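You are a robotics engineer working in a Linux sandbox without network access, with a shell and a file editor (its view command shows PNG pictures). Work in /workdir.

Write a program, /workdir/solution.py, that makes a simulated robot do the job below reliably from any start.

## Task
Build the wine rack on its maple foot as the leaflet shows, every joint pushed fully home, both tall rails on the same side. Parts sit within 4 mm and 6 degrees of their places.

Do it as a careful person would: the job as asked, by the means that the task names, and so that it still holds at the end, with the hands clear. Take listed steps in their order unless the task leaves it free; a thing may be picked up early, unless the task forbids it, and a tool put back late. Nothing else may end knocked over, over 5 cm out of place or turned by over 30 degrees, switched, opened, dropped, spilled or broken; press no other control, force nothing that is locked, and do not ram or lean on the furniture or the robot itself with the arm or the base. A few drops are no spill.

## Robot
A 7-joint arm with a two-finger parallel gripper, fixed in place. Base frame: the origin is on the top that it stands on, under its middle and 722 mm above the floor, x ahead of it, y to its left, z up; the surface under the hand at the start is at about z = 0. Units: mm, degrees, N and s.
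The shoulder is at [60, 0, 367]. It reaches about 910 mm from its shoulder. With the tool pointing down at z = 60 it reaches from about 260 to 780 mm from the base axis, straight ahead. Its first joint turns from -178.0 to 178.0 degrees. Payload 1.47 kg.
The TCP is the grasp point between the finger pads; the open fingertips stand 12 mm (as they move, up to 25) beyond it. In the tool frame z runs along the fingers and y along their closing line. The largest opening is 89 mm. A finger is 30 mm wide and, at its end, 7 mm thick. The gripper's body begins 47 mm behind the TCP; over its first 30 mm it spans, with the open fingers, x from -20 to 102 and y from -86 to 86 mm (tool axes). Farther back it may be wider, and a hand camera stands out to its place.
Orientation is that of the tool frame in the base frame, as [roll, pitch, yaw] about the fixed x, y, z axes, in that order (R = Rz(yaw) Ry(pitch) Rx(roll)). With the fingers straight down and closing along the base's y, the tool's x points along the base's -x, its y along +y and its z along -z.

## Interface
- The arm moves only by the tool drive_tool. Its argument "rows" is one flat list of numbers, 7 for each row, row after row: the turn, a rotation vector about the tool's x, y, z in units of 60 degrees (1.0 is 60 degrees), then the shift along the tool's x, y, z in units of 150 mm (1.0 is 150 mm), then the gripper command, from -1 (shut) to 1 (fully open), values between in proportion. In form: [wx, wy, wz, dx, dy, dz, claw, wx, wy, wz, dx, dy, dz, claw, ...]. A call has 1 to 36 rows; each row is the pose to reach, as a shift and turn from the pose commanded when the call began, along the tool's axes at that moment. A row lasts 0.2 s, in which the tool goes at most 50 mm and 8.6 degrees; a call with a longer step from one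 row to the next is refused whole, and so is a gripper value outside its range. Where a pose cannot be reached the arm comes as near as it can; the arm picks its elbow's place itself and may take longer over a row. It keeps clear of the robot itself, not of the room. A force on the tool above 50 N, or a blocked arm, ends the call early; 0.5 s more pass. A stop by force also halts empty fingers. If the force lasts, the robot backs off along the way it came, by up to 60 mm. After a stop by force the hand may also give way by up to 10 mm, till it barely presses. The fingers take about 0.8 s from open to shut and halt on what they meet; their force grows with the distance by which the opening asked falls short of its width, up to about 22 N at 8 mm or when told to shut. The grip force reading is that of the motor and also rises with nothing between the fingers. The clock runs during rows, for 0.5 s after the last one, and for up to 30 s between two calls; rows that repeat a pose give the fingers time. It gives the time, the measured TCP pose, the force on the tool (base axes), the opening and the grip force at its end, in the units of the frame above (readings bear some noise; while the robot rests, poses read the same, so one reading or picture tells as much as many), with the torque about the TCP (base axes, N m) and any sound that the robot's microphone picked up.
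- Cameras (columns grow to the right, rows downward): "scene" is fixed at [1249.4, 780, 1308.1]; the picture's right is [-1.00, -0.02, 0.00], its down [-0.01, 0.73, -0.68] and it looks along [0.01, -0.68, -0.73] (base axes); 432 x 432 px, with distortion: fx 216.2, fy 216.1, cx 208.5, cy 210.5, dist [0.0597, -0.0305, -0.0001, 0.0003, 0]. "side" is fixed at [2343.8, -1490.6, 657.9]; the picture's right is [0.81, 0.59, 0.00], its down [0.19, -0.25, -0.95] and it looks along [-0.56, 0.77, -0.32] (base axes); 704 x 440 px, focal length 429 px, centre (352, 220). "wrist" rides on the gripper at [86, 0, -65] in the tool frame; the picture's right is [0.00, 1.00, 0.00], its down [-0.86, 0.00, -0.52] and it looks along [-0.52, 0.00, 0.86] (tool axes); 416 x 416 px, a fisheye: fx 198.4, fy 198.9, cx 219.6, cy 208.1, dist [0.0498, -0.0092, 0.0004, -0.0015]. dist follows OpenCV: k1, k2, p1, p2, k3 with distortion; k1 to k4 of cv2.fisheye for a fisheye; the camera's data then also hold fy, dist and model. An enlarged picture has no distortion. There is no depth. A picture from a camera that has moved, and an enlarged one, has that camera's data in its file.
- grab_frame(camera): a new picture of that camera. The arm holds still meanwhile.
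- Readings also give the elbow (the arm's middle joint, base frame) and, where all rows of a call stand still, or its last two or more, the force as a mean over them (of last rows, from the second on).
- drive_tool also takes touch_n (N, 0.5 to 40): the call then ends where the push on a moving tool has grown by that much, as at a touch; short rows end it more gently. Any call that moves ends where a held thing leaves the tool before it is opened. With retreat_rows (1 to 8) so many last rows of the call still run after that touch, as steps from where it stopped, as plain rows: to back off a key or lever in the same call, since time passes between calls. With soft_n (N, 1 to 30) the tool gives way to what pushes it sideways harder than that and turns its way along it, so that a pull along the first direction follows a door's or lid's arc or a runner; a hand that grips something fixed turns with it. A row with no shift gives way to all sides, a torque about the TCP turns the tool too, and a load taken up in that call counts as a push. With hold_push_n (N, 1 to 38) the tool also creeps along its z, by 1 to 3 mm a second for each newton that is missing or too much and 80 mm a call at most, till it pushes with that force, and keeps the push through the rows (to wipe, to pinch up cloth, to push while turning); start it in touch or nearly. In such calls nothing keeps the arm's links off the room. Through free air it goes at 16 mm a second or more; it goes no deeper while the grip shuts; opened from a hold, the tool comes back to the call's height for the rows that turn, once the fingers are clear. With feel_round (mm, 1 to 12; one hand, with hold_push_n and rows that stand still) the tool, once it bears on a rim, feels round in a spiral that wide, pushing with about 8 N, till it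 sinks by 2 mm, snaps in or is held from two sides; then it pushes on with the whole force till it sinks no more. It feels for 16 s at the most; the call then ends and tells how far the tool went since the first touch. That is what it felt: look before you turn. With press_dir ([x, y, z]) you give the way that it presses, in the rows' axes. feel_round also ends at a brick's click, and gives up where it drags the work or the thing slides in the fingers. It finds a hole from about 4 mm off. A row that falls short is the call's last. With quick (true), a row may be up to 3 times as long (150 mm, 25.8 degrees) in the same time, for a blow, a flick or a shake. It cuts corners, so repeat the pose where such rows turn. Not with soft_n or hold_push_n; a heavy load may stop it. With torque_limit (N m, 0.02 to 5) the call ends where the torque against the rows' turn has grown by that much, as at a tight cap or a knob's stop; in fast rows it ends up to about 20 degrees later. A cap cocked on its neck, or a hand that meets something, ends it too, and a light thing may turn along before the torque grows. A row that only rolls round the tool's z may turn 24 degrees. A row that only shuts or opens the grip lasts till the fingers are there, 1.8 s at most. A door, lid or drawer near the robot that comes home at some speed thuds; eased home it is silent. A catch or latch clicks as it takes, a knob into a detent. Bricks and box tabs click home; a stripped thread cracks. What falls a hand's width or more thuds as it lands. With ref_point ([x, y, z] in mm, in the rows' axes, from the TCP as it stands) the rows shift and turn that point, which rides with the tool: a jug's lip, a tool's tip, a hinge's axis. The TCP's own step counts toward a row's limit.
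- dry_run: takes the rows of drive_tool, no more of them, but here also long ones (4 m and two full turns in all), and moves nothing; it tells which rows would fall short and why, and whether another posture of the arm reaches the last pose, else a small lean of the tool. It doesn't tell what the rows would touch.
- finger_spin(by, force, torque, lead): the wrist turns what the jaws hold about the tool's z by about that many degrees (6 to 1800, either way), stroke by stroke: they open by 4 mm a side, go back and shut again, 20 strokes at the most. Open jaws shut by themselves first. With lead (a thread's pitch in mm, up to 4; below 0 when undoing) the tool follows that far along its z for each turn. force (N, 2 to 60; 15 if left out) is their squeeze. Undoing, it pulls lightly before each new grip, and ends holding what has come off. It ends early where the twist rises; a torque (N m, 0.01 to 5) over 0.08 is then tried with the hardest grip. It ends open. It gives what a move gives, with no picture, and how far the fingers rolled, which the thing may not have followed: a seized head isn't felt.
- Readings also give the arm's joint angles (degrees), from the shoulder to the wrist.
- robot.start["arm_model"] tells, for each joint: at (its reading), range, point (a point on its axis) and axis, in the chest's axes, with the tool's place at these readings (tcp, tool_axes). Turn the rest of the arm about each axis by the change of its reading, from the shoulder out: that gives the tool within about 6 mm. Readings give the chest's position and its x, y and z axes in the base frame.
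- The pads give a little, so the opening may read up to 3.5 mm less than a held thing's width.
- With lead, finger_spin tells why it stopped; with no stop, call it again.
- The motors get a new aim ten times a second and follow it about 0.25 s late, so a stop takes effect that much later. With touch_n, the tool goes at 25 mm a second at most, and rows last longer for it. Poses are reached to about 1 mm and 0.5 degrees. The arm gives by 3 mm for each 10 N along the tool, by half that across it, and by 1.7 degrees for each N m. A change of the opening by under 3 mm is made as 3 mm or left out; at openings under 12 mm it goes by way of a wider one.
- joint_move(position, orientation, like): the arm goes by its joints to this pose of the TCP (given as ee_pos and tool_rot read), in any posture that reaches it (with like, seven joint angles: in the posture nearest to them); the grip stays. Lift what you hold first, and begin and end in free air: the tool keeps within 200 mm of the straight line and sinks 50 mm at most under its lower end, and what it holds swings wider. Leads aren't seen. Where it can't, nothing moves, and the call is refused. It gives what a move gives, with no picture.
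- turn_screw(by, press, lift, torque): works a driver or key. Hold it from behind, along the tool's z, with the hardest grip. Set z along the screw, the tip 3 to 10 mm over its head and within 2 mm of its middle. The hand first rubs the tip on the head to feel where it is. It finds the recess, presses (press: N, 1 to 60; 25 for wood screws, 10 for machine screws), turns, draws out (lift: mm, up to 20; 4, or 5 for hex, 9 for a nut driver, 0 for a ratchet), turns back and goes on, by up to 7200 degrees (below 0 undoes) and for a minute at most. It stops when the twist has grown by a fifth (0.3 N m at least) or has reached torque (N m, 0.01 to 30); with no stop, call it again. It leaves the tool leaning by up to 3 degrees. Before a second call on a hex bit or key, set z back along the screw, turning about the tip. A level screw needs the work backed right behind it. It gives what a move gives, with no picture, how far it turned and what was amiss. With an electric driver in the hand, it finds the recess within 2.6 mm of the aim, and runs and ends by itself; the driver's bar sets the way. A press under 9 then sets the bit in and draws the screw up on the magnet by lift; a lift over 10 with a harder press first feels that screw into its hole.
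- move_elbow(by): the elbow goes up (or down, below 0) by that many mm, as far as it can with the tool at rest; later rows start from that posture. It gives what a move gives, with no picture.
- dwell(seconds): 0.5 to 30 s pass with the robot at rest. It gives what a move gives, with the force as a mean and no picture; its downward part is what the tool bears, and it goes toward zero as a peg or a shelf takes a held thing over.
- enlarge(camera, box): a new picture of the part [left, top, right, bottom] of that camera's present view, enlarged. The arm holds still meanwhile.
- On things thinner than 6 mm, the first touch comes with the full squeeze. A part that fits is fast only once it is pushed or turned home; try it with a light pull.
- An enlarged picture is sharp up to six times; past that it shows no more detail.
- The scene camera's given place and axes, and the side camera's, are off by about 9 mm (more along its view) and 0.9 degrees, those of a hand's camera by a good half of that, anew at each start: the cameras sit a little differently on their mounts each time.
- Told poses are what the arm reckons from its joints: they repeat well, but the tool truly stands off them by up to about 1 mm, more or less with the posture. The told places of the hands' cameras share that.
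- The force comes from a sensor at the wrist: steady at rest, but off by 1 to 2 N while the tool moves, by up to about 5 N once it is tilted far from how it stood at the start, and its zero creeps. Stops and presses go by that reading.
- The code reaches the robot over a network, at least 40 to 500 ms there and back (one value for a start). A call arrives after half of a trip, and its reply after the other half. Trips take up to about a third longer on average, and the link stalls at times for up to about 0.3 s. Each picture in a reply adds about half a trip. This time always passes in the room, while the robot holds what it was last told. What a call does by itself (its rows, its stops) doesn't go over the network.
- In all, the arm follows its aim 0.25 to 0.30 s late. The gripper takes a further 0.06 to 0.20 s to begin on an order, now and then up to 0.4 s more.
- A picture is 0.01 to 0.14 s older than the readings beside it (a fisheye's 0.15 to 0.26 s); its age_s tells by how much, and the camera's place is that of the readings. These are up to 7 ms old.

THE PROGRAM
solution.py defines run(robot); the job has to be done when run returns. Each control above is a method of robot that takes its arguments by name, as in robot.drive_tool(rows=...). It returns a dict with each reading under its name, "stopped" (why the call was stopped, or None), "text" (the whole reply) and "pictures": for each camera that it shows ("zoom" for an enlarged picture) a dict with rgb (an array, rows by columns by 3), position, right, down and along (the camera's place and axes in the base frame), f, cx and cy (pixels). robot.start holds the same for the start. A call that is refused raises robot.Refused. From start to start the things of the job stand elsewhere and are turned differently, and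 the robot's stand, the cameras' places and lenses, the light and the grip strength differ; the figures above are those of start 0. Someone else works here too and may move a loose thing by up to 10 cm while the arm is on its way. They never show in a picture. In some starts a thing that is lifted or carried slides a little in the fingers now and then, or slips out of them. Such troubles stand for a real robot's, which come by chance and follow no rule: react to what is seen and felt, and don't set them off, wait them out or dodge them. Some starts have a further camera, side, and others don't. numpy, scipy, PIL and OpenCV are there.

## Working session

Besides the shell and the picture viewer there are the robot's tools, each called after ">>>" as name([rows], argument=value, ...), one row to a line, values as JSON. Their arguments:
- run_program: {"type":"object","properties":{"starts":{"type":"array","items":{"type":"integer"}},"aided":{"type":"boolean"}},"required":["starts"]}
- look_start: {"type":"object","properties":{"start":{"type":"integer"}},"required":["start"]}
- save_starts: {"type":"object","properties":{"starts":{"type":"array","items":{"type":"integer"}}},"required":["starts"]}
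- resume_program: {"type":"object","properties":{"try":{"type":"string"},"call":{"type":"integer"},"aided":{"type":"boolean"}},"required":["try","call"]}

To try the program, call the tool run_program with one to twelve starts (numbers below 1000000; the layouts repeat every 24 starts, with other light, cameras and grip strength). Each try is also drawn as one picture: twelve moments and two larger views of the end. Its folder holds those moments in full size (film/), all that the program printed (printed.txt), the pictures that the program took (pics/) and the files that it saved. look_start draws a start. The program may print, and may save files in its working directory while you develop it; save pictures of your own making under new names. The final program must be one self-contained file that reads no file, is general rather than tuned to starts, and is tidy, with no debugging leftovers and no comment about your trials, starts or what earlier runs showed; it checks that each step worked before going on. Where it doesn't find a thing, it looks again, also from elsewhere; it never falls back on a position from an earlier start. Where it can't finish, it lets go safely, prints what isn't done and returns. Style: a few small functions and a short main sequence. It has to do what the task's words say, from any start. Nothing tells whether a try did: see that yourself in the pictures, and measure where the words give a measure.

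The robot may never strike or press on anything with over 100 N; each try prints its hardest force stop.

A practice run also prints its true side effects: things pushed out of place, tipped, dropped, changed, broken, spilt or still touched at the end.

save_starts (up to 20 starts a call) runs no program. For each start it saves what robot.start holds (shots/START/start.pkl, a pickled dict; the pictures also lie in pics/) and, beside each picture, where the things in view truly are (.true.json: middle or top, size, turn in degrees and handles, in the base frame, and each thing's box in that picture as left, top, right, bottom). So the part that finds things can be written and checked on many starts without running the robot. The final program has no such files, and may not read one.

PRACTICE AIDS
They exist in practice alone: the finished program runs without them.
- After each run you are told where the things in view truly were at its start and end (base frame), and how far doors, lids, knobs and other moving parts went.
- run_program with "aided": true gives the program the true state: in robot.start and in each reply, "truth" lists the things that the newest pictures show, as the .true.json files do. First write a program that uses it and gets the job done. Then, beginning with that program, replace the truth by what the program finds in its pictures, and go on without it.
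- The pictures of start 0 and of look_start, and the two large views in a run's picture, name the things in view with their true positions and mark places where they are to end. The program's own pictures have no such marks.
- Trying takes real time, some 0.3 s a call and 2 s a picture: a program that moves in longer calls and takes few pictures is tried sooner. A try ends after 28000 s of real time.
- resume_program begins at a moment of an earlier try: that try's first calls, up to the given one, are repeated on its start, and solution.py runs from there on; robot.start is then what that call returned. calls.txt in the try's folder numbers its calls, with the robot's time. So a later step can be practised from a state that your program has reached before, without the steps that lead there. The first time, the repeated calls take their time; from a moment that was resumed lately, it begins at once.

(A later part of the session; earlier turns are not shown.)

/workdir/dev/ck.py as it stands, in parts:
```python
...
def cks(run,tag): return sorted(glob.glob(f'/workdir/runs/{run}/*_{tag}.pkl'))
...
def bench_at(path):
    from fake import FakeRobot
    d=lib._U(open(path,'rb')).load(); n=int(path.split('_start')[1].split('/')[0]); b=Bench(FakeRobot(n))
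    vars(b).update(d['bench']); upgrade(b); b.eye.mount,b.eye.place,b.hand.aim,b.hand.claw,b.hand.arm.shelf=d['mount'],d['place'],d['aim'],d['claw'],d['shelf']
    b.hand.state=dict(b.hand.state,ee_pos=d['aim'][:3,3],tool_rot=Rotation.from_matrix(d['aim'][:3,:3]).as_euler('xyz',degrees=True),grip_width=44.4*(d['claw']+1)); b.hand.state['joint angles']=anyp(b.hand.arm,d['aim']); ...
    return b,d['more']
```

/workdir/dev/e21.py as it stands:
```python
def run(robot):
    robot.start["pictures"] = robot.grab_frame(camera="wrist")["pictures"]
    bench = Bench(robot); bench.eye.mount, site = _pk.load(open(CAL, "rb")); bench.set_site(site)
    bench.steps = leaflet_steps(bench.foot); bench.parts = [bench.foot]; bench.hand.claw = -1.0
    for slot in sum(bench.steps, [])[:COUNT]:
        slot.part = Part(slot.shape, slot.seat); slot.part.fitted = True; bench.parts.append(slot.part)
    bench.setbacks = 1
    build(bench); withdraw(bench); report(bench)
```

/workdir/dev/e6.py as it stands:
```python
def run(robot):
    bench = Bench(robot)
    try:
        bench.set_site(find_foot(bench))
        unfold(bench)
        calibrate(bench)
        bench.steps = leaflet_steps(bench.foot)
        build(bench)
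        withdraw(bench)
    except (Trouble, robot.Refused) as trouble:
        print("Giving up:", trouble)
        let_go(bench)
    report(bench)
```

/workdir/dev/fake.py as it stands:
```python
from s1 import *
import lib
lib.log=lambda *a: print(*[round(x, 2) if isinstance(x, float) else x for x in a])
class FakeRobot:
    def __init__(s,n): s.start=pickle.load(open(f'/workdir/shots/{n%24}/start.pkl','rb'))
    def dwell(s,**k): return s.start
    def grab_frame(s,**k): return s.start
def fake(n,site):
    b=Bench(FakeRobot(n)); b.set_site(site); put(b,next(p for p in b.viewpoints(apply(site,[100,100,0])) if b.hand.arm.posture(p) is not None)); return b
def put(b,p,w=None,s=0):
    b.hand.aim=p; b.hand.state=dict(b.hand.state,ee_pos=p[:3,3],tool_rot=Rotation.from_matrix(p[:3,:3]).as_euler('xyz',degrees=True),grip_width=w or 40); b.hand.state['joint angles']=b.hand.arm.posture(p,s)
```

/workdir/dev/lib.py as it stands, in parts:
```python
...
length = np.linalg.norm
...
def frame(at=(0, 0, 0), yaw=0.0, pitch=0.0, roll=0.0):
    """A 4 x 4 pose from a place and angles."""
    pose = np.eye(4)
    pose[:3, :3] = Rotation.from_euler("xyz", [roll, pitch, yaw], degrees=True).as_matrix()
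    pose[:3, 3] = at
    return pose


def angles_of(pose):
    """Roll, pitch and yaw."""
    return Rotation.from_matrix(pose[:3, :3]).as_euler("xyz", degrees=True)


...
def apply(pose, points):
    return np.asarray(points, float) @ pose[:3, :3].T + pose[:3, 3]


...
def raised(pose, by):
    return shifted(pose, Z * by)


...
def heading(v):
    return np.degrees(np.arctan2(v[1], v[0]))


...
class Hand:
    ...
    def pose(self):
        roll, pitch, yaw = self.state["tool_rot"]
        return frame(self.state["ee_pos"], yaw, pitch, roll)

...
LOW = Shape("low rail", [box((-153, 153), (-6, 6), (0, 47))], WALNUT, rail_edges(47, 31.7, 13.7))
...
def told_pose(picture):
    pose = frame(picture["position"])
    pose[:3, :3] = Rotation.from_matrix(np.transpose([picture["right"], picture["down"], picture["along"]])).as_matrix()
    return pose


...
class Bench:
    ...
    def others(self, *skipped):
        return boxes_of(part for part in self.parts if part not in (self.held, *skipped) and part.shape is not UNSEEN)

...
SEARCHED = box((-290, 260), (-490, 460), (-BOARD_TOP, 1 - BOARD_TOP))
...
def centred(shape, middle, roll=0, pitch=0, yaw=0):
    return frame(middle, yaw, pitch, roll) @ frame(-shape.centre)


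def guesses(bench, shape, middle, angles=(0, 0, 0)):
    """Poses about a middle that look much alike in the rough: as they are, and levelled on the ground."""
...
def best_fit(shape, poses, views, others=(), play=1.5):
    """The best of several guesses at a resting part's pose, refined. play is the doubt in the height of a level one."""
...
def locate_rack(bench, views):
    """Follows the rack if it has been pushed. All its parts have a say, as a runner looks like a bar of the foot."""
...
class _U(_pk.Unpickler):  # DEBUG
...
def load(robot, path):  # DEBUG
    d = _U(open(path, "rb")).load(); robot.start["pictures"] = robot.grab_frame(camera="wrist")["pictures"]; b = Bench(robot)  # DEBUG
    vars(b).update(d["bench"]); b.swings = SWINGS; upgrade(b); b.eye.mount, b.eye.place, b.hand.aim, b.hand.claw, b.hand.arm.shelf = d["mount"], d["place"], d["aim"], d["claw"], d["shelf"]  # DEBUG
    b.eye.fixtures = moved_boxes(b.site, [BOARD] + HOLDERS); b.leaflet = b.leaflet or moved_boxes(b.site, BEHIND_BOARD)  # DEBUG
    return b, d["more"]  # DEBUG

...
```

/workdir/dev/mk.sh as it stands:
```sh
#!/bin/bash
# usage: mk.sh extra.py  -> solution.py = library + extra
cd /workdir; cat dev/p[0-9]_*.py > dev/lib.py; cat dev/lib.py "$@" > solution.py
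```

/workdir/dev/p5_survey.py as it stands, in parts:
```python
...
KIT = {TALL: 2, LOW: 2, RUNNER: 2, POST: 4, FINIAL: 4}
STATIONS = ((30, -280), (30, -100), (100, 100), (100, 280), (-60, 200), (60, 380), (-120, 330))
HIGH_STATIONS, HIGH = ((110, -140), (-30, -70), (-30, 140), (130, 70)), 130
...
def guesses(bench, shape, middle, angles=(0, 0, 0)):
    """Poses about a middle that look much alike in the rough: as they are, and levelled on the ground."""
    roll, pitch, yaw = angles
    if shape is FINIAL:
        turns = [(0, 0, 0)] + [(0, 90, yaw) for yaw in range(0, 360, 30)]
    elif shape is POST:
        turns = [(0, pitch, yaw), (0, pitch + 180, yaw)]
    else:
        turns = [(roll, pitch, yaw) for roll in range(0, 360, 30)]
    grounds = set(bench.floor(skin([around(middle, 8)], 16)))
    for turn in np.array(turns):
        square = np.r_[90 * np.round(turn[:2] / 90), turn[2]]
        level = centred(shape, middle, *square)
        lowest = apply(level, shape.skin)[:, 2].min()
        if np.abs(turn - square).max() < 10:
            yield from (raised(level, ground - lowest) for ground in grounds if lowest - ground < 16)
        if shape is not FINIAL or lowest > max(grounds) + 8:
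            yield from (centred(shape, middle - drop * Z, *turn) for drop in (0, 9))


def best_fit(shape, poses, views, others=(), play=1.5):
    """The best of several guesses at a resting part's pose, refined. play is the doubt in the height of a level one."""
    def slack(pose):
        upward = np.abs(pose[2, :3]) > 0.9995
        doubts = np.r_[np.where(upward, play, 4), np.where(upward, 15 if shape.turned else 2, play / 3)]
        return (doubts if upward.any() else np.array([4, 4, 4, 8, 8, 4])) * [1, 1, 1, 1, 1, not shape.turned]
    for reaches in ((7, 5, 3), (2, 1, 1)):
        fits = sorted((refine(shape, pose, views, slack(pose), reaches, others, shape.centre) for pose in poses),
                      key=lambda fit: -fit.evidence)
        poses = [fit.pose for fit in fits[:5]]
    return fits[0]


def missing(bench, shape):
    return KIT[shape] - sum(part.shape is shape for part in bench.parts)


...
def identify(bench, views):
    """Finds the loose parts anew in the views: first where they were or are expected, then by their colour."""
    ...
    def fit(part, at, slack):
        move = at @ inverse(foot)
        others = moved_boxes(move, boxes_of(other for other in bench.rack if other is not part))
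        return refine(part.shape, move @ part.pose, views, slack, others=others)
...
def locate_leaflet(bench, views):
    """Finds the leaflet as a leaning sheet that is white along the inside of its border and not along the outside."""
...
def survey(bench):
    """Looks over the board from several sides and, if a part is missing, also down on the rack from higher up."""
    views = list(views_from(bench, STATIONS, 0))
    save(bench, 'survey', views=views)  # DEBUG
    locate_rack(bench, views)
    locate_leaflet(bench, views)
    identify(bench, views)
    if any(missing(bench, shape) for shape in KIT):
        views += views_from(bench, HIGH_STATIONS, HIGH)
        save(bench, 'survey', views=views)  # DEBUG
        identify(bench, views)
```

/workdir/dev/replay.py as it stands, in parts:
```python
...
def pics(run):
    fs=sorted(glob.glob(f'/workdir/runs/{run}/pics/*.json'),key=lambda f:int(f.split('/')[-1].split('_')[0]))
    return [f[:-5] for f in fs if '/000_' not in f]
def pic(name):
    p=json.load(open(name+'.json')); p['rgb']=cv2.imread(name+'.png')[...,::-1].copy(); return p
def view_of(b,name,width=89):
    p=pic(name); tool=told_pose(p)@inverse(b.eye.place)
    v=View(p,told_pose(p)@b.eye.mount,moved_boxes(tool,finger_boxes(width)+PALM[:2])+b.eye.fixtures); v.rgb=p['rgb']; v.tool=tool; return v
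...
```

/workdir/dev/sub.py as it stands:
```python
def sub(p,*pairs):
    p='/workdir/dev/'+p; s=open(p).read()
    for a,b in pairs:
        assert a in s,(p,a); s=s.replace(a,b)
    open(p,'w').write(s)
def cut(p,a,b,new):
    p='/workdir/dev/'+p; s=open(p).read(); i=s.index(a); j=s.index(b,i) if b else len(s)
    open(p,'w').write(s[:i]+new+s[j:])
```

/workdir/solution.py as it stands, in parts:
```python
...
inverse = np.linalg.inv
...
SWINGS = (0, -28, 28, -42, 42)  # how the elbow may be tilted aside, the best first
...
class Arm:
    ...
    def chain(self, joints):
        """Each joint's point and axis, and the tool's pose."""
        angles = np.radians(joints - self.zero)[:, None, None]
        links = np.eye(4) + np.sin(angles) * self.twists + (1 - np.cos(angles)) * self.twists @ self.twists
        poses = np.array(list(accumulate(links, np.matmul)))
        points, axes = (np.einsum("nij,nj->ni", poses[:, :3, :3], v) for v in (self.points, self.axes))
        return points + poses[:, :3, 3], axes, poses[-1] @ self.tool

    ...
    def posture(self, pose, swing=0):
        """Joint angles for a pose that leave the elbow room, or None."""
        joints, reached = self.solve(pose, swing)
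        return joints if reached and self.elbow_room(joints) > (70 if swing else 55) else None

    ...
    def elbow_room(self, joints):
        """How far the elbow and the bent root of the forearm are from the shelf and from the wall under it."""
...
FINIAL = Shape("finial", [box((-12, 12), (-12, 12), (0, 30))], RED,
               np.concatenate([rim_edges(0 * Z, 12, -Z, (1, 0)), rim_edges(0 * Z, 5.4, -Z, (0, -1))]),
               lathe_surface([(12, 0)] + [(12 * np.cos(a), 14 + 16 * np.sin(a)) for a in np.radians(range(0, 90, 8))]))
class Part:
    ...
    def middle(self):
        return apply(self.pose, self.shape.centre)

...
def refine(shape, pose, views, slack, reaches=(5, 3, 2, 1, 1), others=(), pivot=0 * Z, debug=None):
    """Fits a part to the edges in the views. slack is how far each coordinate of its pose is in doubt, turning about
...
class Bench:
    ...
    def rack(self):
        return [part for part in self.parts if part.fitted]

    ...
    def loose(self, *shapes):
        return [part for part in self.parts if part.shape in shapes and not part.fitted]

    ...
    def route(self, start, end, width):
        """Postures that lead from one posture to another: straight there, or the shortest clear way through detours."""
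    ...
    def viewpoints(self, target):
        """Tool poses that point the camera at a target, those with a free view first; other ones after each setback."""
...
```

```bash
cd /workdir && grep -n -v "finial\|^leaflet\|^rack" runs/104_start6006/log.txt | sed 's/  */ /g; s/\[ /[/g' | awk '!/fit 0.9/' | cut -c1-170 | head -75
```

```text
3:swarm low rail [179.19 528.2 94.76 -114.4 -25.54 60.94] 0.44
4: fit 0.48 [-94.16 24.56 95.2 -92.08 -71.32 11.83]
5:swarm low rail [180.45 450.27 134.81 68.06 40.58 142.18] 0.35
6: fit 0.4 [-130.02 -43.41 129.15 29.05 130.19 19.76]
7:swarm low rail [188.08 906.38 63.95 64.26 -33.57 0.27] 0.29
8: fit 0.33 [-113.04 414.66 72.38 171.1 -0.43 51.92]
25:swarm low rail [224.52 495.54 167.94 -33.79 3.54 -103.02] 0.49
26: fit 0.68 [-49.66 2.64 145.85 37.44 -43.63 -94.69]
27:swarm low rail [78.96 925.8 3.41 -74.71 26.07 155.6 ] 0.28
28: fit 0.3 [-206.61 455.68 -7.83 50.96 131.57 -94.73]
29:swarm low rail [194.57 507.82 121.39 -138.14 -1.77 75.12] 0.21
30: fit 0.4 [-73.92 14.24 112.94 -94.46 -74.99 45.66]
31:seen low rail [-49.66 2.64 145.85 37.44 -43.63 -94.69] [481.95 -64.99 157.85] 0.68
32:===== low rail [-68. 6. 161.] False [44.19 0. -53.72 0. -30. -0. ] 28 55 0 28 55 0 689.1
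33:inspect low rail [2.17 0.34 0.64 -0.51 -0.36 -1.04] 0.61
34:TROUBLE 715.6 [-141. -53. 209.] a low rail is not where it was
41:swarm low rail [201.15 505.12 120.87 -31.43 16.61 -114.65] 0.41
42: fit 0.57 [-83.07 4.52 118.01 96.48 -137.19 -54.77]
43:swarm low rail [156.71 509.13 88.36 -36.02 13.22 -108.88] 0.29
44: fit 0.48 [-116.89 8.89 84.53 85.29 -106.2 -78.04]
45:swarm low rail [214.5 461.98 165.7 39.11 -13.59 65.14] 0.25
46: fit 0.47 [-52.89 -35.2 145.44 -50.77 -45.95 51.27]
47:seen low rail [-49.3 3.11 146.3 37.23 -43.41 -94.65] [481.89 -64.4 158.3 ] 0.71
48:===== low rail [-67. 6. 161.] False [44.19 -4.6 -52.74 -14.65 -29.83 3.93] 31 35 0 31 55 0 763.9
49:inspect low rail [1.93 -1.31 -0.91 2.3 0.07 0.27] 0.48
50:TROUBLE 799.7 [-115. -48. 207.] a low rail is not where it was
57:swarm low rail [205.85 514.01 121.71 -210.94 15.82 -115.16] 0.42
58: fit 0.53 [-73.94 14.5 130.23 94.68 -133.49 -55.5 ]
59:swarm low rail [188.29 485.79 135.04 -35.28 -21.09 -83.25] 0.29
60: fit 0.5 [-84.4 -10.37 99.14 26.85 -53.7 -67.48]
61:swarm low rail [236.1 487.73 170.71 33.9 -13.75 72.4 ] 0.2
62: fit 0.49 [-33.13 -11.35 169.82 -86.84 -74.86 32.02]
63:seen low rail [-49.13 3.03 146.59 37.9 -44.2 -94.36] [482.05 -64.33 158.59] 0.69
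64:===== low rail [-67. 6. 161.] False [44.19 -4.6 -52.74 -14.65 -29.83 3.93] 31 35 0 31 55 0 848.4
65:inspect low rail [0.94 1.04 -0.57 0.83 -0.42 -0.54] 0.43
66:TROUBLE 880.1 [-116. -48. 206.] a low rail is not where it was
73:seen low rail [-48.45 2.75 147.84 33.17 -40.04 -95.06] [482.74 -64.06 159.84] 0.75
74:===== low rail [-65. 6. 164.] False [44.19 -12.58 -45.31 40.52 -62.64 -151.23] 49 55 0 49 55 0 928.2
75:inspect low rail [0.98 1.52 0.92 -1.53 -0.01 0.78] 0.8
76:gripped 12.1 27.8 [1. 1.1 6.6]
77:lifted 12.1 [-0.2 0.2 -0.8] 26.19 26.0 963.6
78:in hand [-0.88 0.06 0.39 -0.01 -0.02 -0.16] 0.83 [1.72 0.07 1.44 0.02 -3.73 0.01] 0.86 12.1
79:support runner [-0.55 0.65 -0.12 -0. 0. 0.14] 0.86
80:support runner [-1.33 0.02 -0.69 0.01 0.01 0.13] 0.96
81:rests -6.63 [0.8 -1.8 0. ] stopped in row 2: 
82:entered [0.5 0.02 0.53 0.17 0.12 0.04] [0.7 -1. -0.4] None
83:down 1.08 [0.47 -0.2 -0.98 0.02 0.22 0.13] [0.4 -1.4 0.6] 12.1 stopped in row 1: 
84:pushed 0.58 [0.3 -1.3 0.3]
85:verify [0.46 -1.2 0.26 -0.08 -0.25 0.03] 0.84 [0.84 0.83 0.34 0.33 0.34 0.43 0.37 0.45 0.53 0.29 0.37 0.34 0.26 0.25 0.62 0.39 0.39]
88:gripped 24.0 28.1 [0. -0.1 0.4]
89:lifted 24.0 [0.1 0.1 -0.1] 26.12 26.0 1010.3
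90:in hand [-0.1 0.72 -0.72 0.01 0.01 -0. ] 0.98 [-0.81 0.69 -0.95 0.02 2.12 -0. ] 0.98 24.0
91:support runner [0.64 0.31 -0. -0. 0.01 -0.17] 0.93
92:down -0.28 [0.67 1.04 0.28 0.01 -0.11 0. ] [-0.6 -0.7 3.2] 24.0 None
93:pushed -1.78 [0.5 -0.5 0.8]
94:verify [0.17 -0.4 -0.17 -0.01 0.22 0. ] 0.95 [0.95 0.95 0.23 0.23 0.18]
97:gripped 23.6 28.2 [0.1 0.1 0.6]
98:lifted 23.6 [0.1 -0.2 -0.3] 26.26 26.0 1045.7
99:gentle [1. 0. -2. -1. 1. 0. -1.] 230.87 232.87
100:gentle [3. -0. -4. 0. 2. -0. -1.] 173.43 173.05
101:gentle [-4. 0. 5. -0. -2. 1. 1.] 179.22 179.25
102:in hand [0.11 -0.82 -0.19 -0. 0. 0. ] 0.96 [-0.24 -0.82 -0.18 -0. 1.1 0. ] 0.95 23.6
103:support runner [0.3 -0.02 0.01 -0. 0.01 -0.08] 0.96
104:down 0.49 [0.82 0.62 -1.04 -0. -0.2 0. ] [0.3 -1.5 0.4] 23.6 stopped in row 15:
105:pushed -0.41 [1. -1.4 -0.6]
106:verify [-0.27 -0.07 0.39 -0.03 -0.1 0. ] 0.94 [0.94 0.31 0.15 0.14 0.18]
109:gripped 23.6 27.9 [-0.1 -0.1 -0.2]
110:lifted 23.6 [0.1 -0.1 -0.1] 25.79 26.0 1086.7
111:in hand [-0.19 1.05 -0.84 0. 0.01 -0. ] 0.95 [-1.27 1.09 -1.4 0. 2.13 -0. ] 0.95 23.6
112:support runner [0.07 -0.35 -0.36 0. -0.02 0.1 ] 0.91
113:down 0.15 [-0.24 0.6 -0.15 -0.2 -0. -0.1 ] [-0.6 -0.3 5.6] 23.6 None
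114:pushed -2.25 [0.5 -1. 0.8]
115:verify [-0.25 0.07 0.1 -0.01 -0.08 0. ] 0.92 [0.92 0.54 0.4 0.31 0.15]
118:gripped 23.1 27.8 [0.1 -0.3 -0.1]
119:lifted 23.1 [-0.1 -0.1 -0.4] 25.72 26.0 1132.9
```

```bash
cd /workdir && grep -h "^seen" runs/09[5678]*/log.txt | awk '{s=$NF; k=(s<0.75)?"weak":"ok"; c[$2" "k]++} END{for(i in c)print i,c[i]}' | sort | tr '\n' ';'; ls runs/104_start6006/*.pkl | head -12 | xargs -n1 basename | tr '\n' ' '; cd dev; cat > t83.py <<'EOF'
from replay import *
lib.log=lambda *a:None
run='104_start6006'
f=cks(run,'survey')[1]; b,_=bench_at(f); b.parts=b.rack
names=[n for n in pics(run) if n.endswith('wrist')]; print(len(names),[n[-9:-6] for n in names[:14]])
names=[n for n in names if int(n.split('/')[-1].split('_')[0])>=0]
d=lib._U(open(f,'rb')).load(); told=[x['told'] for x in d['more']['views']]
vs=[view_of(b,next(n for n in names if length(told_pose(pic(n))-t)<0.05)) for t in told]
corner=b.site@SEARCHED[0]@frame(-SEARCHED[1]); mid=apply(corner,[224.52,495.54,167.94]); ang=np.array([-33.79,3.54,-103.02])+Z*heading(corner[:3,0])
def rep(tag,f,t): print(tag,round(f.support,2),f.evidence,apply(f.pose,LOW.centre),angles_of(f.pose),round(time.time()-t))
t=time.time(); f=best_fit(LOW,guesses(b,LOW,mid,ang),vs,b.others()); rep('now',f,t)
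g=f
for i in range(3): t=time.time(); g=best_fit(LOW,[g.pose],vs,b.others()); rep('again',g,t)
t=time.time(); rep('guess again',best_fit(LOW,guesses(b,LOW,apply(f.pose,LOW.centre),angles_of(f.pose)),vs,b.others()),t)
t=time.time(); rep('15',best_fit(LOW,[centred(LOW,mid-dz*Z,r,*ang[1:]) for r in range(0,360,15) for dz in (0,9)],vs,b.others()),t)
t=time.time(); rep('up',best_fit(LOW,[centred(LOW,mid-dz*Z,r,*ang[1:]) for r in range(0,360,30) for dz in (-9,0,9)],vs,b.others()),t)
t=time.time(); rep('rock',best_fit(LOW,[raised(f.pose,dz)@frame(LOW.centre,roll=r)@frame(-LOW.centre) for r in (-15,0,15) for dz in (-6,0,6)],vs,b.others()),t)
t=time.time(); rep('rock0',best_fit(LOW,[f.pose@frame(roll=r) for r in (-15,0,15)],vs,b.others()),t)
EOF
export OMP_NUM_THREADS=1 OPENBLAS_NUM_THREADS=1; time python -W ignore t83.py 2>&1 | cut -c1-200 | tail -30
```

```text
finial ok 278;finial weak 14;low ok 108;post ok 190;post weak 2;runner ok 104;tall ok 102;0638.6_survey.pkl 0689.1_fit.pkl 0689.1_survey.pkl 0715.6_inspect.pkl 0763.9_fit.pkl 0763.9_survey.pkl 0799.7_inspect.pkl 0848.4_fit.pkl 0848.4_survey.pkl 0880.1_inspect.pkl 0928.2_fit.pkl 0928.2_survey.pkl 33 ['406', '414', '417', '424', '430', '436', '439', '442', '449', '455', '461', '467', '483', '487']
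now 0.68 757 [466.34 -75.21 173.09] [ 51.58   1.39 -56.64] 2
again 0.68 785 [466.55 -75.23 174.04] [ 47.92   0.97 -56.62] 0
again 0.68 768 [466.57 -75.2  174.11] [ 47.79   0.94 -56.64] 0
again 0.68 772 [466.57 -75.2  174.1 ] [ 47.82   0.94 -56.64] 0
guess again 0.8 1404 [469.44 -73.15 178.39] [ 43.66  -0.78 -55.52] 2
15 0.68 757 [466.34 -75.21 173.09] [ 51.58   1.39 -56.64] 3
up 0.67 835 [469.75 -73.63 179.66] [ 38.64   0.62 -56.26] 2
rock 0.81 1426 [469.5  -73.11 178.71] [ 45.12  -0.77 -55.45] 1
rock0 0.81 1440 [469.53 -73.04 178.75] [ 44.96  -0.81 -55.45] 0
real	0m10.830s
user	0m10.633s
sys	0m0.116s
```

```bash
cd /workdir/dev && python - <<'EOF'
from sub import sub, cut
cut('p5_survey.py','    for reaches in ((7, 5, 3), (2, 1, 1)):','def missing(','''
    def ranked(starts, reaches):
        fits = (refine(shape, pose, views, slack(pose), reaches, others, shape.centre) for pose in starts)
        return sorted(fits, key=lambda fit: -fit.evidence)

    def best_of(starts):
        return ranked([fit.pose for fit in ranked(starts, (7, 5, 3))[:5]], (2, 1, 1))[0]
    best = best_of(poses)
    if not shape.turned and np.abs(best.pose[2, :3]).max() < 0.99:  # a leaning board's edges are easily mixed up
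        best = best_of([best.pose @ frame(roll=roll) for roll in (0, -15, 15)])
    return best


''')
sub('p5_survey.py',
('"""Looks over the board from several sides and, if a part is missing, also down on the rack from higher up."""',
 '"""Looks over the board from several sides; after setbacks or if a part is missing, also down on the rack."""'),
("    if any(missing(bench, shape) for shape in KIT):","    if bench.setbacks > 1 or any(missing(bench, shape) for shape in KIT):"))
EOF
./mk.sh dev/e21.py; echo "CAL, COUNT = '/workdir/dev/cal_102_start6006.pkl', 9" >> ../solution.py; sed -n '/^def best_fit/,/^def missing/p' p5_survey.py
cat > t84.py <<'EOF'
from ck import *
from fake import put
lib.log=lambda *a: None
seen=set()
for run in sorted(glob.glob('/workdir/runs/09[5678]_start*')):
    f=sorted(glob.glob(run+'/*_fit.pkl'))[-1]
    b,_=bench_at(f); key=tuple(np.round(b.site[:2,3]/25))
    if key in seen: continue
    seen.add(key); b.held=None; arm=b.hand.arm
    for b.setbacks in (0,2,4,6,8):
        now=None; out=[]
        for x,y,h in [(*STATIONS[-1],0)]+[(*s,HIGH) for s in HIGH_STATIONS]+[(*STATIONS[0],0)]:
            for sw,(i,p) in product(SWINGS,enumerate(b.viewpoints(apply(b.site,[x,y,h])))):
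                j=arm.posture(p,sw); r=None if j is None else b.route(j if now is None else now,j,89)
                if r:
                    pts=arm.chain(j)[0]; w=apply(inverse(arm.shelf),pts[4:]); 
                    out.append(f'{sw},{i},{len(r)} e{arm.elbow_room(j):.0f} w{w[:,0].min():.0f}/{w[:,2].max():.0f}'); now=j; b.hand.state['joint angles']=j; break
            else: out.append('NONE')
        print(b.site[:2,3].round(),b.setbacks,' | '.join(out[1:]),flush=True)
EOF
export OMP_NUM_THREADS=1 OPENBLAS_NUM_THREADS=1; time python -W ignore t84.py 2>&1 | cut -c1-200 | tail -30
```

```text
def best_fit(shape, poses, views, others=(), play=1.5):
    """The best of several guesses at a resting part's pose, refined. play is the doubt in the height of a level one."""
    def slack(pose):
        upward = np.abs(pose[2, :3]) > 0.9995
        doubts = np.r_[np.where(upward, play, 4), np.where(upward, 15 if shape.turned else 2, play / 3)]
        return (doubts if upward.any() else np.array([4, 4, 4, 8, 8, 4])) * [1, 1, 1, 1, 1, not shape.turned]

    def ranked(starts, reaches):
        fits = (refine(shape, pose, views, slack(pose), reaches, others, shape.centre) for pose in starts)
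        return sorted(fits, key=lambda fit: -fit.evidence)

    def best_of(starts):
        return ranked([fit.pose for fit in ranked(starts, (7, 5, 3))[:5]], (2, 1, 1))[0]
    best = best_of(poses)
    if not shape.turned and np.abs(best.pose[2, :3]).max() < 0.99:  # a leaning board's edges are easily mixed up
        best = best_of([best.pose @ frame(roll=roll) for roll in (0, -15, 15)])
    return best


def missing(bench, shape):
[ 344. -389.] 0 0,0,1 e66 w319/-87 | 0,4,1 e85 w369/-60 | 0,10,1 e62 w356/-48 | 0,3,1 e77 w339/-60 | 0,0,1 e120 w275/-217
[ 344. -389.] 2 0,0,1 e79 w282/-77 | 0,3,1 e85 w369/-60 | 0,10,1 e57 w388/-51 | 0,2,1 e77 w339/-60 | 0,0,1 e116 w224/-207
[ 344. -389.] 4 0,0,1 e117 w405/-77 | 0,2,1 e85 w369/-60 | 0,13,1 e62 w356/-48 | 0,1,1 e77 w339/-60 | 0,0,1 e174 w361/-207
[ 344. -389.] 6 0,2,1 e66 w319/-87 | 0,1,1 e85 w369/-60 | 0,12,1 e62 w356/-48 | 0,0,1 e77 w339/-60 | 0,2,1 e120 w275/-217
[ 344. -389.] 8 0,1,1 e66 w319/-87 | 0,0,1 e85 w369/-60 | 0,11,1 e62 w356/-48 | 0,0,1 e131 w476/-60 | 0,1,1 e120 w275/-217
[520. -32.] 0 0,1,1 e63 w276/-77 | 0,4,1 e63 w361/-59 | 0,15,1 e180 w471/-87 | 0,3,1 e67 w342/-60 | 0,0,1 e97 w266/-217
[520. -32.] 2 0,0,1 e63 w276/-77 | 0,3,1 e63 w361/-59 | 0,15,1 e171 w514/-91 | 0,2,1 e67 w342/-60 | 0,0,1 e94 w220/-206
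[520. -32.] 4 0,0,1 e93 w394/-77 | 0,2,1 e63 w361/-59 | 0,15,1 e86 w302/-90 | 0,1,1 e67 w342/-60 | 0,0,1 e143 w351/-206
[520. -32.] 6 0,0,1 e122 w303/-62 | 0,1,1 e63 w361/-59 | 0,15,1 e65 w401/-99 | 0,0,1 e67 w342/-60 | 0,2,1 e97 w266/-217
[520. -32.] 8 0,0,1 e227 w490/-62 | 0,0,1 e63 w361/-59 | 0,16,1 e180 w471/-87 | 0,0,1 e117 w465/-60 | 0,1,1 e97 w266/-217
[449.  40.] 0 0,3,1 e88 w311/-60 | 0,10,1 e89 w351/-47 | 0,15,1 e160 w500/-87 | 0,4,1 e92 w441/-59 | 0,1,1 e62 w216/-205
[449.  40.] 2 0,2,1 e88 w311/-60 | 0,10,1 e81 w391/-51 | 0,15,1 e151 w490/-90 | 0,3,1 e92 w441/-59 | 0,0,1 e62 w216/-205
[449.  40.] 4 0,1,1 e88 w311/-60 | 0,13,1 e89 w351/-47 | 0,15,1 e74 w364/-90 | 0,2,1 e92 w441/-59 | 0,0,1 e88 w334/-205
[449.  40.] 6 0,0,1 e88 w311/-60 | 0,12,1 e89 w351/-47 | 0,17,1 e160 w500/-87 | 0,1,1 e92 w441/-59 | 0,0,1 e100 w229/-190
[449.  40.] 8 0,0,1 e146 w472/-60 | 0,11,1 e89 w351/-47 | 0,16,1 e160 w500/-87 | 0,0,1 e92 w441/-59 | 0,0,1 e175 w423/-190
[ 345. -340.] 0 0,1,1 e61 w280/-77 | 0,4,1 e63 w362/-59 | 0,15,1 e171 w472/-88 | 0,3,1 e62 w342/-60 | 0,0,1 e94 w271/-217
[ 345. -340.] 2 0,0,1 e61 w280/-77 | 0,3,1 e63 w362/-59 | 0,15,1 e168 w515/-91 | 0,2,1 e62 w342/-60 | 0,0,1 e93 w224/-206
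[ 345. -340.] 4 0,0,1 e92 w397/-77 | 0,2,1 e63 w362/-59 | 0,15,1 e82 w302/-91 | 0,1,1 e62 w342/-60 | 0,0,1 e140 w355/-206
[ 345. -340.] 6 0,0,1 e112 w305/-62 | 0,1,1 e63 w362/-59 | 0,15,1 e66 w403/-100 | 0,0,1 e62 w342/-60 | 0,0,1 e182 w223/-192
[ 345. -340.] 8 0,0,1 e208 w491/-62 | 0,0,1 e63 w362/-59 | 0,16,1 e171 w472/-88 | 0,0,1 e116 w467/-60 | 0,1,1 e94 w271/-217
real	0m2.742s
user	0m2.622s
sys	0m0.061s
```

>>> resume_program(try="102_start6006", call=364)

```text
start 6006: the program ran to its end; ended at 1288 s after 391 calls; force stops 0; side effects: none; picture: runs/105_start6006/film.png
truly, at the start (base frame, mm): tall notched rail middle [679.0, -148.0, 45.0], turned -135.0 degrees; low scalloped rail middle [718.0, -188.0, 35.0], turned -135.0 degrees; notched maple runner middle [406.0, 124.0, 25.0], turned 135.0 degrees; tall notched rail middle [758.0, -228.0, 45.0], turned -135.0 degrees; low scalloped rail middle [798.0, -267.0, 35.0], turned -135.0 degrees; notched maple runner middle [366.0, 164.0, 25.0], turned 135.0 degrees; turned walnut post middle [355.0, 324.0, 89.0], turned 135.0 degrees; red finial middle [439.0, 291.0, 27.0], turned 23.0 degrees; turned walnut post middle [305.0, 274.0, 89.0], turned 135.0 degrees; red finial middle [601.0, 86.0, 27.0], turned 148.0 degrees; turned walnut post middle [256.0, 225.0, 89.0], turned 135.0 degrees; red finial middle [246.0, 130.0, 27.0], turned -134.0 degrees; turned walnut post middle [206.0, 175.0, 89.0], turned 135.0 degrees; red finial middle [521.0, 168.0, 27.0], turned -113.0 degrees; maple rack foot middle [520.0, -32.0, 25.0], turned 135.0 degrees; wine rack parts board middle [541.0, -11.0, 15.0], turned 135.0 degrees
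truly, at the end (base frame, mm): tall notched rail middle [561.0, 11.0, 45.0], turned 135.0 degrees; low scalloped rail middle [476.0, -74.0, 35.0], turned 135.0 degrees; notched maple runner middle [610.0, -123.0, 146.0], turned 135.0 degrees; tall notched rail middle [561.0, 11.0, 166.0], turned -45.0 degrees; low scalloped rail middle [476.0, -74.0, 156.0], turned -45.0 degrees; notched maple runner middle [426.0, 60.0, 146.0], turned 135.0 degrees; turned walnut post middle [676.0, -58.0, 97.0], turned 101.0 degrees; red finial middle [544.0, -189.0, 174.0], turned 14.0 degrees; turned walnut post middle [492.0, 126.0, 97.0], turned 113.0 degrees; red finial middle [676.0, -58.0, 174.0], turned 163.0 degrees; turned walnut post middle [544.0, -189.0, 97.0], turned 78.0 degrees; red finial middle [360.0, -5.0, 174.0], turned -148.0 degrees; turned walnut post middle [360.0, -5.0, 97.0], turned 92.0 degrees; red finial middle [492.0, 126.0, 174.0], turned -83.0 degrees; maple rack foot middle [518.0, -32.0, 25.0], turned 135.0 degrees; wine rack parts board middle [541.0, -10.0, 15.0], turned 135.0 degrees
Trying again: no low rail is to be had
Trying again: a low rail is not where it was
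Trying again: a low rail is not where it was
The rack is built.
```

```bash
cd /workdir && grep -v "finial\|^leaflet\|^rack" runs/105_start6006/log.txt | sed 's/  */ /g; s/\[ /[/g' | awk '!/fit 0.9/' | cut -c1-150 | head -62
```

```text
swarm low rail [180.48 531.61 95.94 -66.71 25.21 -119.59] 0.44
 fit 0.63 [-89.98 27.18 89.62 -95.86 135.12 69.78]
swarm low rail [154.11 467.61 107.66 -67.14 -40.62 -36.62] 0.35
 fit 0.37 [-124.58 -29.26 78.91 -10.9 -39.51 -33.68]
swarm low rail [182.01 905.23 62.84 -69.72 32.58 176.12] 0.29
 fit 0.37 [-119.51 414.77 62.11 5.79 147.54 -9.43]
seen low rail [-89.98 27.18 89.62 -95.86 135.12 69.78] [436.08 -76.08 101.62] 0.63
TROUBLE 639.5 [24. 318. 221.] no low rail is to be had
swarm low rail [205.93 514.08 123.23 -31.45 16.79 -114.92] 0.42
 fit 0.48 [-97.39 34.94 93.07 -9.62 47.57 -103.48]
swarm low rail [153.81 510.27 83.44 -42. 20.48 -113.59] 0.28
 fit 0.51 [-121.5 3.63 78.64 85.93 -107.78 -84.03]
swarm low rail [224.9 483.92 172.03 42.15 -13.77 64.62] 0.25
 fit 0.43 [-83.04 1.25 169.14 114.19 64.53 49.43]
swarm low rail [222.72 492.18 159. 26.29 -2.79 76.55] 0.42
 fit 0.61 [-47.82 2.17 159.35 -107.57 -89.2 38.85]
swarm low rail [75.44 922.77 4.97 82.59 -0.76 1.75] 0.23
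 fit 0.23 [-219.61 420.24 14.48 -152.35 -2.86 0.09]
swarm low rail [179.87 470.53 114.07 49.9 -3.79 76.17] 0.23
 fit 0.38 [-99.71 -25.81 115.25 -119.2 -94.27 23.46]
seen low rail [-47.82 2.17 159.35 -107.57 -89.2 38.85] [483.59 -64.02 171.35] 0.61
----- low rail [-65. 5. 143.] False [-43.07 25.29 -23.5 -29.58 110.4 -110.4 ] 63 55 0 63 55 0 769.2
inspect low rail [-1.7 -1.23 -3.52 -12.72 1.9 -1.02] 0.32
TROUBLE 801.0 [-127. -55. 197.] a low rail is not where it was
swarm low rail [202.17 510.15 120.57 -32.7 16.6 -116.14] 0.41
 fit 0.57 [-96.86 29.73 91.97 -7.85 44.17 -104.96]
swarm low rail [195.76 490.15 143.78 -37.41 -25.05 -78.55] 0.28
 fit 0.43 [-71.43 3.5 130.39 60.02 -74.41 -39.88]
swarm low rail [161.06 458.03 108.77 -51.53 -26.25 -79.6 ] 0.2
 fit 0.42 [-108.02 -20.94 99.48 87.49 -91.75 -16.18]
seen low rail [-47.46 1.99 160.1 -107.4 -89.1 39.33] [483.97 -63.9 172.1 ] 0.65
swarm low rail [220.78 491.82 161.2 21.88 -1.98 77.05] 0.42
 fit 0.55 [-46.61 -2.19 146.74 -69.13 -58.32 60.7 ]
swarm low rail [182.28 479.27 115.68 52.32 -2.2 76.74] 0.22
 fit 0.37 [-94.86 -10.94 117.49 -123.41 -98.46 19.7 ]
swarm low rail [101.71 916.55 11. 62.91 -0.09 11.1 ] 0.22
 fit 0.27 [-192.35 453. 3.16 107.4 10.42 6.82]
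seen low rail [-48.1 2.29 159.09 -105.56 -87.47 41.23] [483.31 -64.14 171.09] 0.62
----- low rail [-66. 5. 144.] False [-43.07 25.29 -23.5 -29.58 110.4 -110.4 ] 63 55 0 63 55 0 903.6
inspect low rail [-5.02 -4.54 -1.51 -8.39 1.65 1.4 ] 0.43
TROUBLE 934.7 [-125. -55. 200.] a low rail is not where it was
swarm low rail [156.13 452.47 103.29 -54.92 -41.44 -50.86] 0.6
 fit 0.45 [-119.16 -20.76 94. 76.63 -68.4 0.74]
swarm low rail [180.39 512.81 103.4 63.06 43.02 128.8 ] 0.51
 fit 0.45 [-111.83 45.25 95.57 72.82 122.64 -59.68]
swarm low rail [196.79 518.78 102.3 -41.84 32.92 -125.1 ] 0.4
 fit 0.47 [-87.63 11.75 96.9 -88.37 124.92 86.97]
seen low rail [-48.28 2.27 158.2 -111.43 -92.1 35.18] [483.19 -64.28 170.2 ] 0.68
swarm low rail [224.31 494.61 167.63 -26.46 -4.43 -101.32] 0.63
 fit 0.68 [-47.02 0.94 148.05 41.23 -52.1 -89.15]
swarm low rail [201.62 488.82 114.37 -31.74 -2.42 -98.79] 0.48
 fit 0.46 [-67.61 -2.93 100.75 79.09 -95.5 -61.14]
swarm low rail [91.09 920.82 10.47 99.72 24.26 148.73] 0.25
 fit 0.29 [-201.96 405.04 0.72 4.44 104.29 91.87]
seen low rail [-47.02 0.94 148.05 41.23 -52.1 -89.15] [485.03 -64.33 160.05] 0.68
===== low rail [-67. 5. 160.] False [44.19 -4.6 -52.74 -14.65 -29.83 3.93] 31 55 0 31 55 0 1024.7
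inspect low rail [0.11 1.44 0.72 -12.48 0.61 -1.45] 0.88
===== low rail [-64. 4. 166.] False [44.19 -12.58 -45.31 40.52 -62.64 -151.23] 49 55 0 49 55 0 1052.7
inspect low rail [-0.64 -1.07 0.58 -2.28 -0.14 0. ] 0.76
gripped 12.1 28.2 [1.4 0.4 6.5]
lifted 12.1 [-0.1 0.1 -1.2] 26.19 26.0 1073.4
in hand [0.09 -0.39 -0.43 -0.02 -0.01 -0.09] 0.83 [2.96 -0.23 2.74 0.03 -2.98 0.01] 0.85 12.1
```

```bash
cd /workdir/dev && python - <<'EOF'
from sub import sub, cut
sub('p5_survey.py',
("""    if not shape.turned and np.abs(best.pose[2, :3]).max() < 0.99:  # a leaning board's edges are easily mixed up
""","""    leans = not shape.turned and np.abs(best.pose[2, :3]).max() < 0.99
    if leans and best.support > 0.6:  # the edges of a leaning board are easily taken for one another
"""),
("yield from (centred(shape, middle - drop * Z, *turn) for drop in (0, 9))",
 "yield from (centred(shape, middle + rise * Z, *turn) for rise in (0, -9, 9, 18))"))
EOF
./mk.sh dev/e6.py; cp old/final_102.py ../solution.py; cat >> replay.py <<'EOF'
def survey_at(f):
    run=f.split('/')[-2]; b,_=bench_at(f); d=lib._U(open(f,'rb')).load(); names=[n for n in pics(run) if n.endswith('wrist')]
    told={n:told_pose(json.load(open(n+'.json'))) for n in names}
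    return b,[view_of(b,min(names,key=lambda n:length(told[n]-x['told']))) for x in d['more']['views']]
EOF
cat > t85.py <<'EOF'
from replay import *
lib.log=lambda *a:None
for run in sys.argv[1:]:
  for f in cks(run,'survey'):
    b,vs=survey_at(f); b.parts=[p for p in b.parts if p.fitted or p.shape is FINIAL]; t=time.time()
    if len(vs)==7: locate_leaflet(b,vs)
    identify(b,vs); print(f[-18:],len(vs),[(p.middle.round(1),angles_of(p.pose).round(),round(best_fit(LOW,[p.pose],vs,b.others(p)).support,2)) for p in b.loose(LOW)],round(time.time()-t),flush=True)
EOF
export OMP_NUM_THREADS=1 OPENBLAS_NUM_THREADS=1; python -W ignore t85.py 104_start6006 > /tmp/a0.txt 2>&1 & python -W ignore t85.py 105_start6006 > /tmp/a1.txt 2>&1; wait; cat /tmp/a0.txt /tmp/a1.txt | sed 's/array//g; s/  */ /g' | cut -c1-200
```

```text
/0638.6_survey.pkl 7 [] 20
/0689.1_survey.pkl 11 [(([470. , -73.2, 180.2]), ([ 43., 0., -56.]), 0.82)] 25
/0763.9_survey.pkl 7 [] 19
/0848.4_survey.pkl 7 [] 18
/0928.2_survey.pkl 7 [] 14
/0639.5_survey.pkl 7 [] 21
/0715.8_survey.pkl 7 [] 20
/0769.2_survey.pkl 11 [(([469.7, -72.7, 179.3]), ([-45., 1., 125.]), 0.81)] 24
/0846.2_survey.pkl 7 [] 18
/0903.6_survey.pkl 11 [(([469.4, -72.4, 179.4]), ([-46., 1., 125.]), 0.78)] 23
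/0984.4_survey.pkl 7 [] 14
/1024.7_survey.pkl 11 [(([469.6, -72.6, 178.9]), ([-46., 1., 124.]), 0.79)] 19
```

```bash
cd /workdir/dev && cat > t86.py <<'EOF'
from replay import *
lib.log=lambda *a:None
jobs=[]
for run in sorted(glob.glob('/workdir/runs/09[0356788]_start*')):
    run=run.split('/')[-1]; S=cks(run,'survey'); F=cks(run,'fit')
    tm=lambda f: float(f.split('/')[-1].split('_')[0])
    for f in S[1:]:
        g=next((g for g in F if abs(tm(g)-tm(f))<0.2),None)
        if g: jobs.append((f,g))
print(len(jobs))
for f,g in jobs[int(sys.argv[1])::2][:26]:
    b,vs=survey_at(f); old,_=bench_at(g)
    locate_rack(b,vs); locate_leaflet(b,vs); identify(b,vs); out=[]
    for p in old.loose(*KIT):
        e=min([length(p.middle-q.middle)+10*length(p.pose[:3,2]-q.pose[:3,2]) for q in b.loose(p.shape)],default=999)
        if e>2: out.append((p.shape.name,p.middle.round(),round(e,1)))
    if out or len(old.loose(*KIT))!=len(b.loose(*KIT)): print(f[14:],len(old.loose(*KIT)),len(b.loose(*KIT)),out,flush=True)
print('done')
EOF
export OMP_NUM_THREADS=1 OPENBLAS_NUM_THREADS=1; timeout 560 python -W ignore t86.py 0 > /tmp/a0.txt 2>&1 & timeout 560 python -W ignore t86.py 1 > /tmp/a1.txt 2>&1; wait; cat /tmp/a0.txt /tmp/a1.txt | sed 's/array//g; s/  */ /g' | cut -c1-200
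```

```text
72
093_start3067/0753.1_survey.pkl 1 1 [('finial', ([314., -32., 28.]), np.float64(2.3))]
093_start3068/0703.9_survey.pkl 5 5 [('finial', ([ 531., -219., 28.]), np.float64(2.3)), ('finial', ([355., 23., 14.]), np.float64(2.9)), ('low rail', ([374., -82., 35.]), np.float64(2.4)), ('finial',
093_start3068/0911.3_survey.pkl 5 5 [('finial', ([355., 23., 14.]), np.float64(2.2)), ('finial', ([ 533., -149., 27.]), np.float64(2.0)), ('low rail', ([374., -67., 36.]), np.float64(2.2)), ('finial',
093_start3068/1129.8_survey.pkl 5 5 [('finial', ([355., 23., 14.]), np.float64(2.4)), ('low rail', ([374., -82., 36.]), np.float64(2.3)), ('finial', ([184., -11., 11.]), np.float64(2.6))]
093_start3068/1388.5_survey.pkl 5 5 [('finial', ([183., -10., 11.]), np.float64(6.3))]
093_start3068/1612.5_survey.pkl 5 5 [('finial', ([355., 23., 14.]), np.float64(2.4)), ('finial', ([ 531., -218., 28.]), np.float64(2.2)), ('low rail', ([ 375., -668., 35.]), np.float64(2.1)), ('finial
095_start3068/0670.2_survey.pkl 5 5 [('finial', ([ 531., -219., 28.]), np.float64(2.2)), ('finial', ([355., 23., 14.]), np.float64(2.5)), ('finial', ([ 533., -149., 28.]), np.float64(2.3)), ('finial',
095_start3078/0727.1_survey.pkl 5 5 [('low rail', ([ 739., -206., 36.]), np.float64(2.2))]
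096_start3101/0458.6_survey.pkl 7 7 [('finial', ([311., 430., 26.]), np.float64(2.2)), ('finial', ([505., 227., 26.]), np.float64(2.2)), ('low rail', ([ 726., -194., 36.]), np.float64(3.0))]
096_start3104/0713.9_survey.pkl 5 5 [('finial', ([204., -99., 13.]), np.float64(4.1)), ('finial', ([261., -97., 26.]), np.float64(3.6)), ('finial', ([ 516., -260., 26.]), np.float64(3.6)), ('finial', 
096_start3104/1110.5_survey.pkl 1 1 [('finial', ([267., -88., 22.]), np.float64(3.7))]
097_start3109/0871.8_survey.pkl 1 1 [('finial', ([ 466., -124., 26.]), np.float64(2.4))]
097_start3110/0843.8_survey.pkl 1 1 [('finial', ([ 549., -354., 13.]), np.float64(2.9))]
097_start3110/1288.3_survey.pkl 0 1 []
097_start3112/0880.4_survey.pkl 1 1 [('finial', ([ 466., -143., 25.]), np.float64(3.0))]
097_start3115/0533.8_survey.pkl 7 7 [('finial', ([266., -86., 27.]), np.float64(2.7)), ('finial', ([ 510., -323., 27.]), np.float64(2.2)), ('finial', ([450., -64., 27.]), np.float64(2.7)), ('finial', 
done
72
093_start3068/0598.3_survey.pkl 5 5 [('finial', ([ 531., -219., 28.]), np.float64(2.2)), ('finial', ([355., 24., 13.]), np.float64(2.9)), ('finial', ([ 533., -149., 27.]), np.float64(2.3)), ('finial',
093_start3068/0802.1_survey.pkl 5 5 [('finial', ([ 532., -219., 27.]), np.float64(2.3)), ('finial', ([355., 23., 14.]), np.float64(2.8)), ('low rail', ([374., -81., 35.]), np.float64(2.3)), ('finial',
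093_start3068/1047.5_survey.pkl 5 5 [('low rail', ([374., -83., 36.]), np.float64(2.1)), ('finial', ([356., 23., 14.]), np.float64(2.2)), ('finial', ([ 533., -149., 26.]), np.float64(2.4)), ('finial',
093_start3068/1259.0_survey.pkl 5 5 [('finial', ([355., 23., 14.]), np.float64(2.3)), ('finial', ([ 531., -219., 28.]), np.float64(2.1)), ('low rail', ([374., -83., 36.]), np.float64(2.3)), ('finial',
093_start3068/1501.9_survey.pkl 5 5 [('low rail', ([374., -82., 35.]), np.float64(2.4)), ('finial', ([182., -10., 10.]), np.float64(6.3))]
093_start3070/0756.5_survey.pkl 3 3 [('finial', ([421., -83., 28.]), np.float64(2.9)), ('finial', ([ 467., -152., 28.]), np.float64(2.8))]
095_start3078/0567.4_survey.pkl 5 5 [('finial', ([439., 290., 28.]), np.float64(2.1))]
095_start3078/0866.0_survey.pkl 4 4 [('finial', ([643., -5., 28.]), np.float64(2.5))]
096_start3098/0813.5_survey.pkl 1 1 [('finial', ([281., 22., 13.]), np.float64(2.3))]
096_start3104/0608.9_survey.pkl 5 5 [('finial', ([ 516., -260., 27.]), np.float64(3.3)), ('finial', ([261., -97., 25.]), np.float64(2.9)), ('finial', ([204., -99., 13.]), np.float64(4.2)), ('finial', 
096_start3104/0815.7_survey.pkl 5 5 [('finial', ([ 516., -260., 26.]), np.float64(3.9)), ('finial', ([204., -99., 13.]), np.float64(3.6)), ('finial', ([261., -97., 26.]), np.float64(3.0)), ('finial', 
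097_start3110/0780.0_survey.pkl 1 1 [('finial', ([ 549., -352., 12.]), np.float64(23.4))]
097_start3110/1339.2_survey.pkl 1 0 [('finial', ([ 247., -259., 173.]), 999)]
097_start3114/0491.0_survey.pkl 8 8 [('finial', ([ 520., -179., 28.]), np.float64(2.1)), ('finial', ([ 534., -306., 28.]), np.float64(2.2)), ('finial', ([529., -52., 27.]), np.float64(2.3)), ('runner'
097_start3116/0437.2_survey.pkl 8 8 [('finial', ([356., 25., 13.]), np.float64(2.2)), ('tall rail', ([ 376., -696., 46.]), np.float64(2.1)), ('low rail', ([ 376., -752., 36.]), np.float64(2.3)), ('fin
097_start3123/0727.0_survey.pkl 1 1 [('finial', ([269., 54., 22.]), np.float64(27.5))]
done
```

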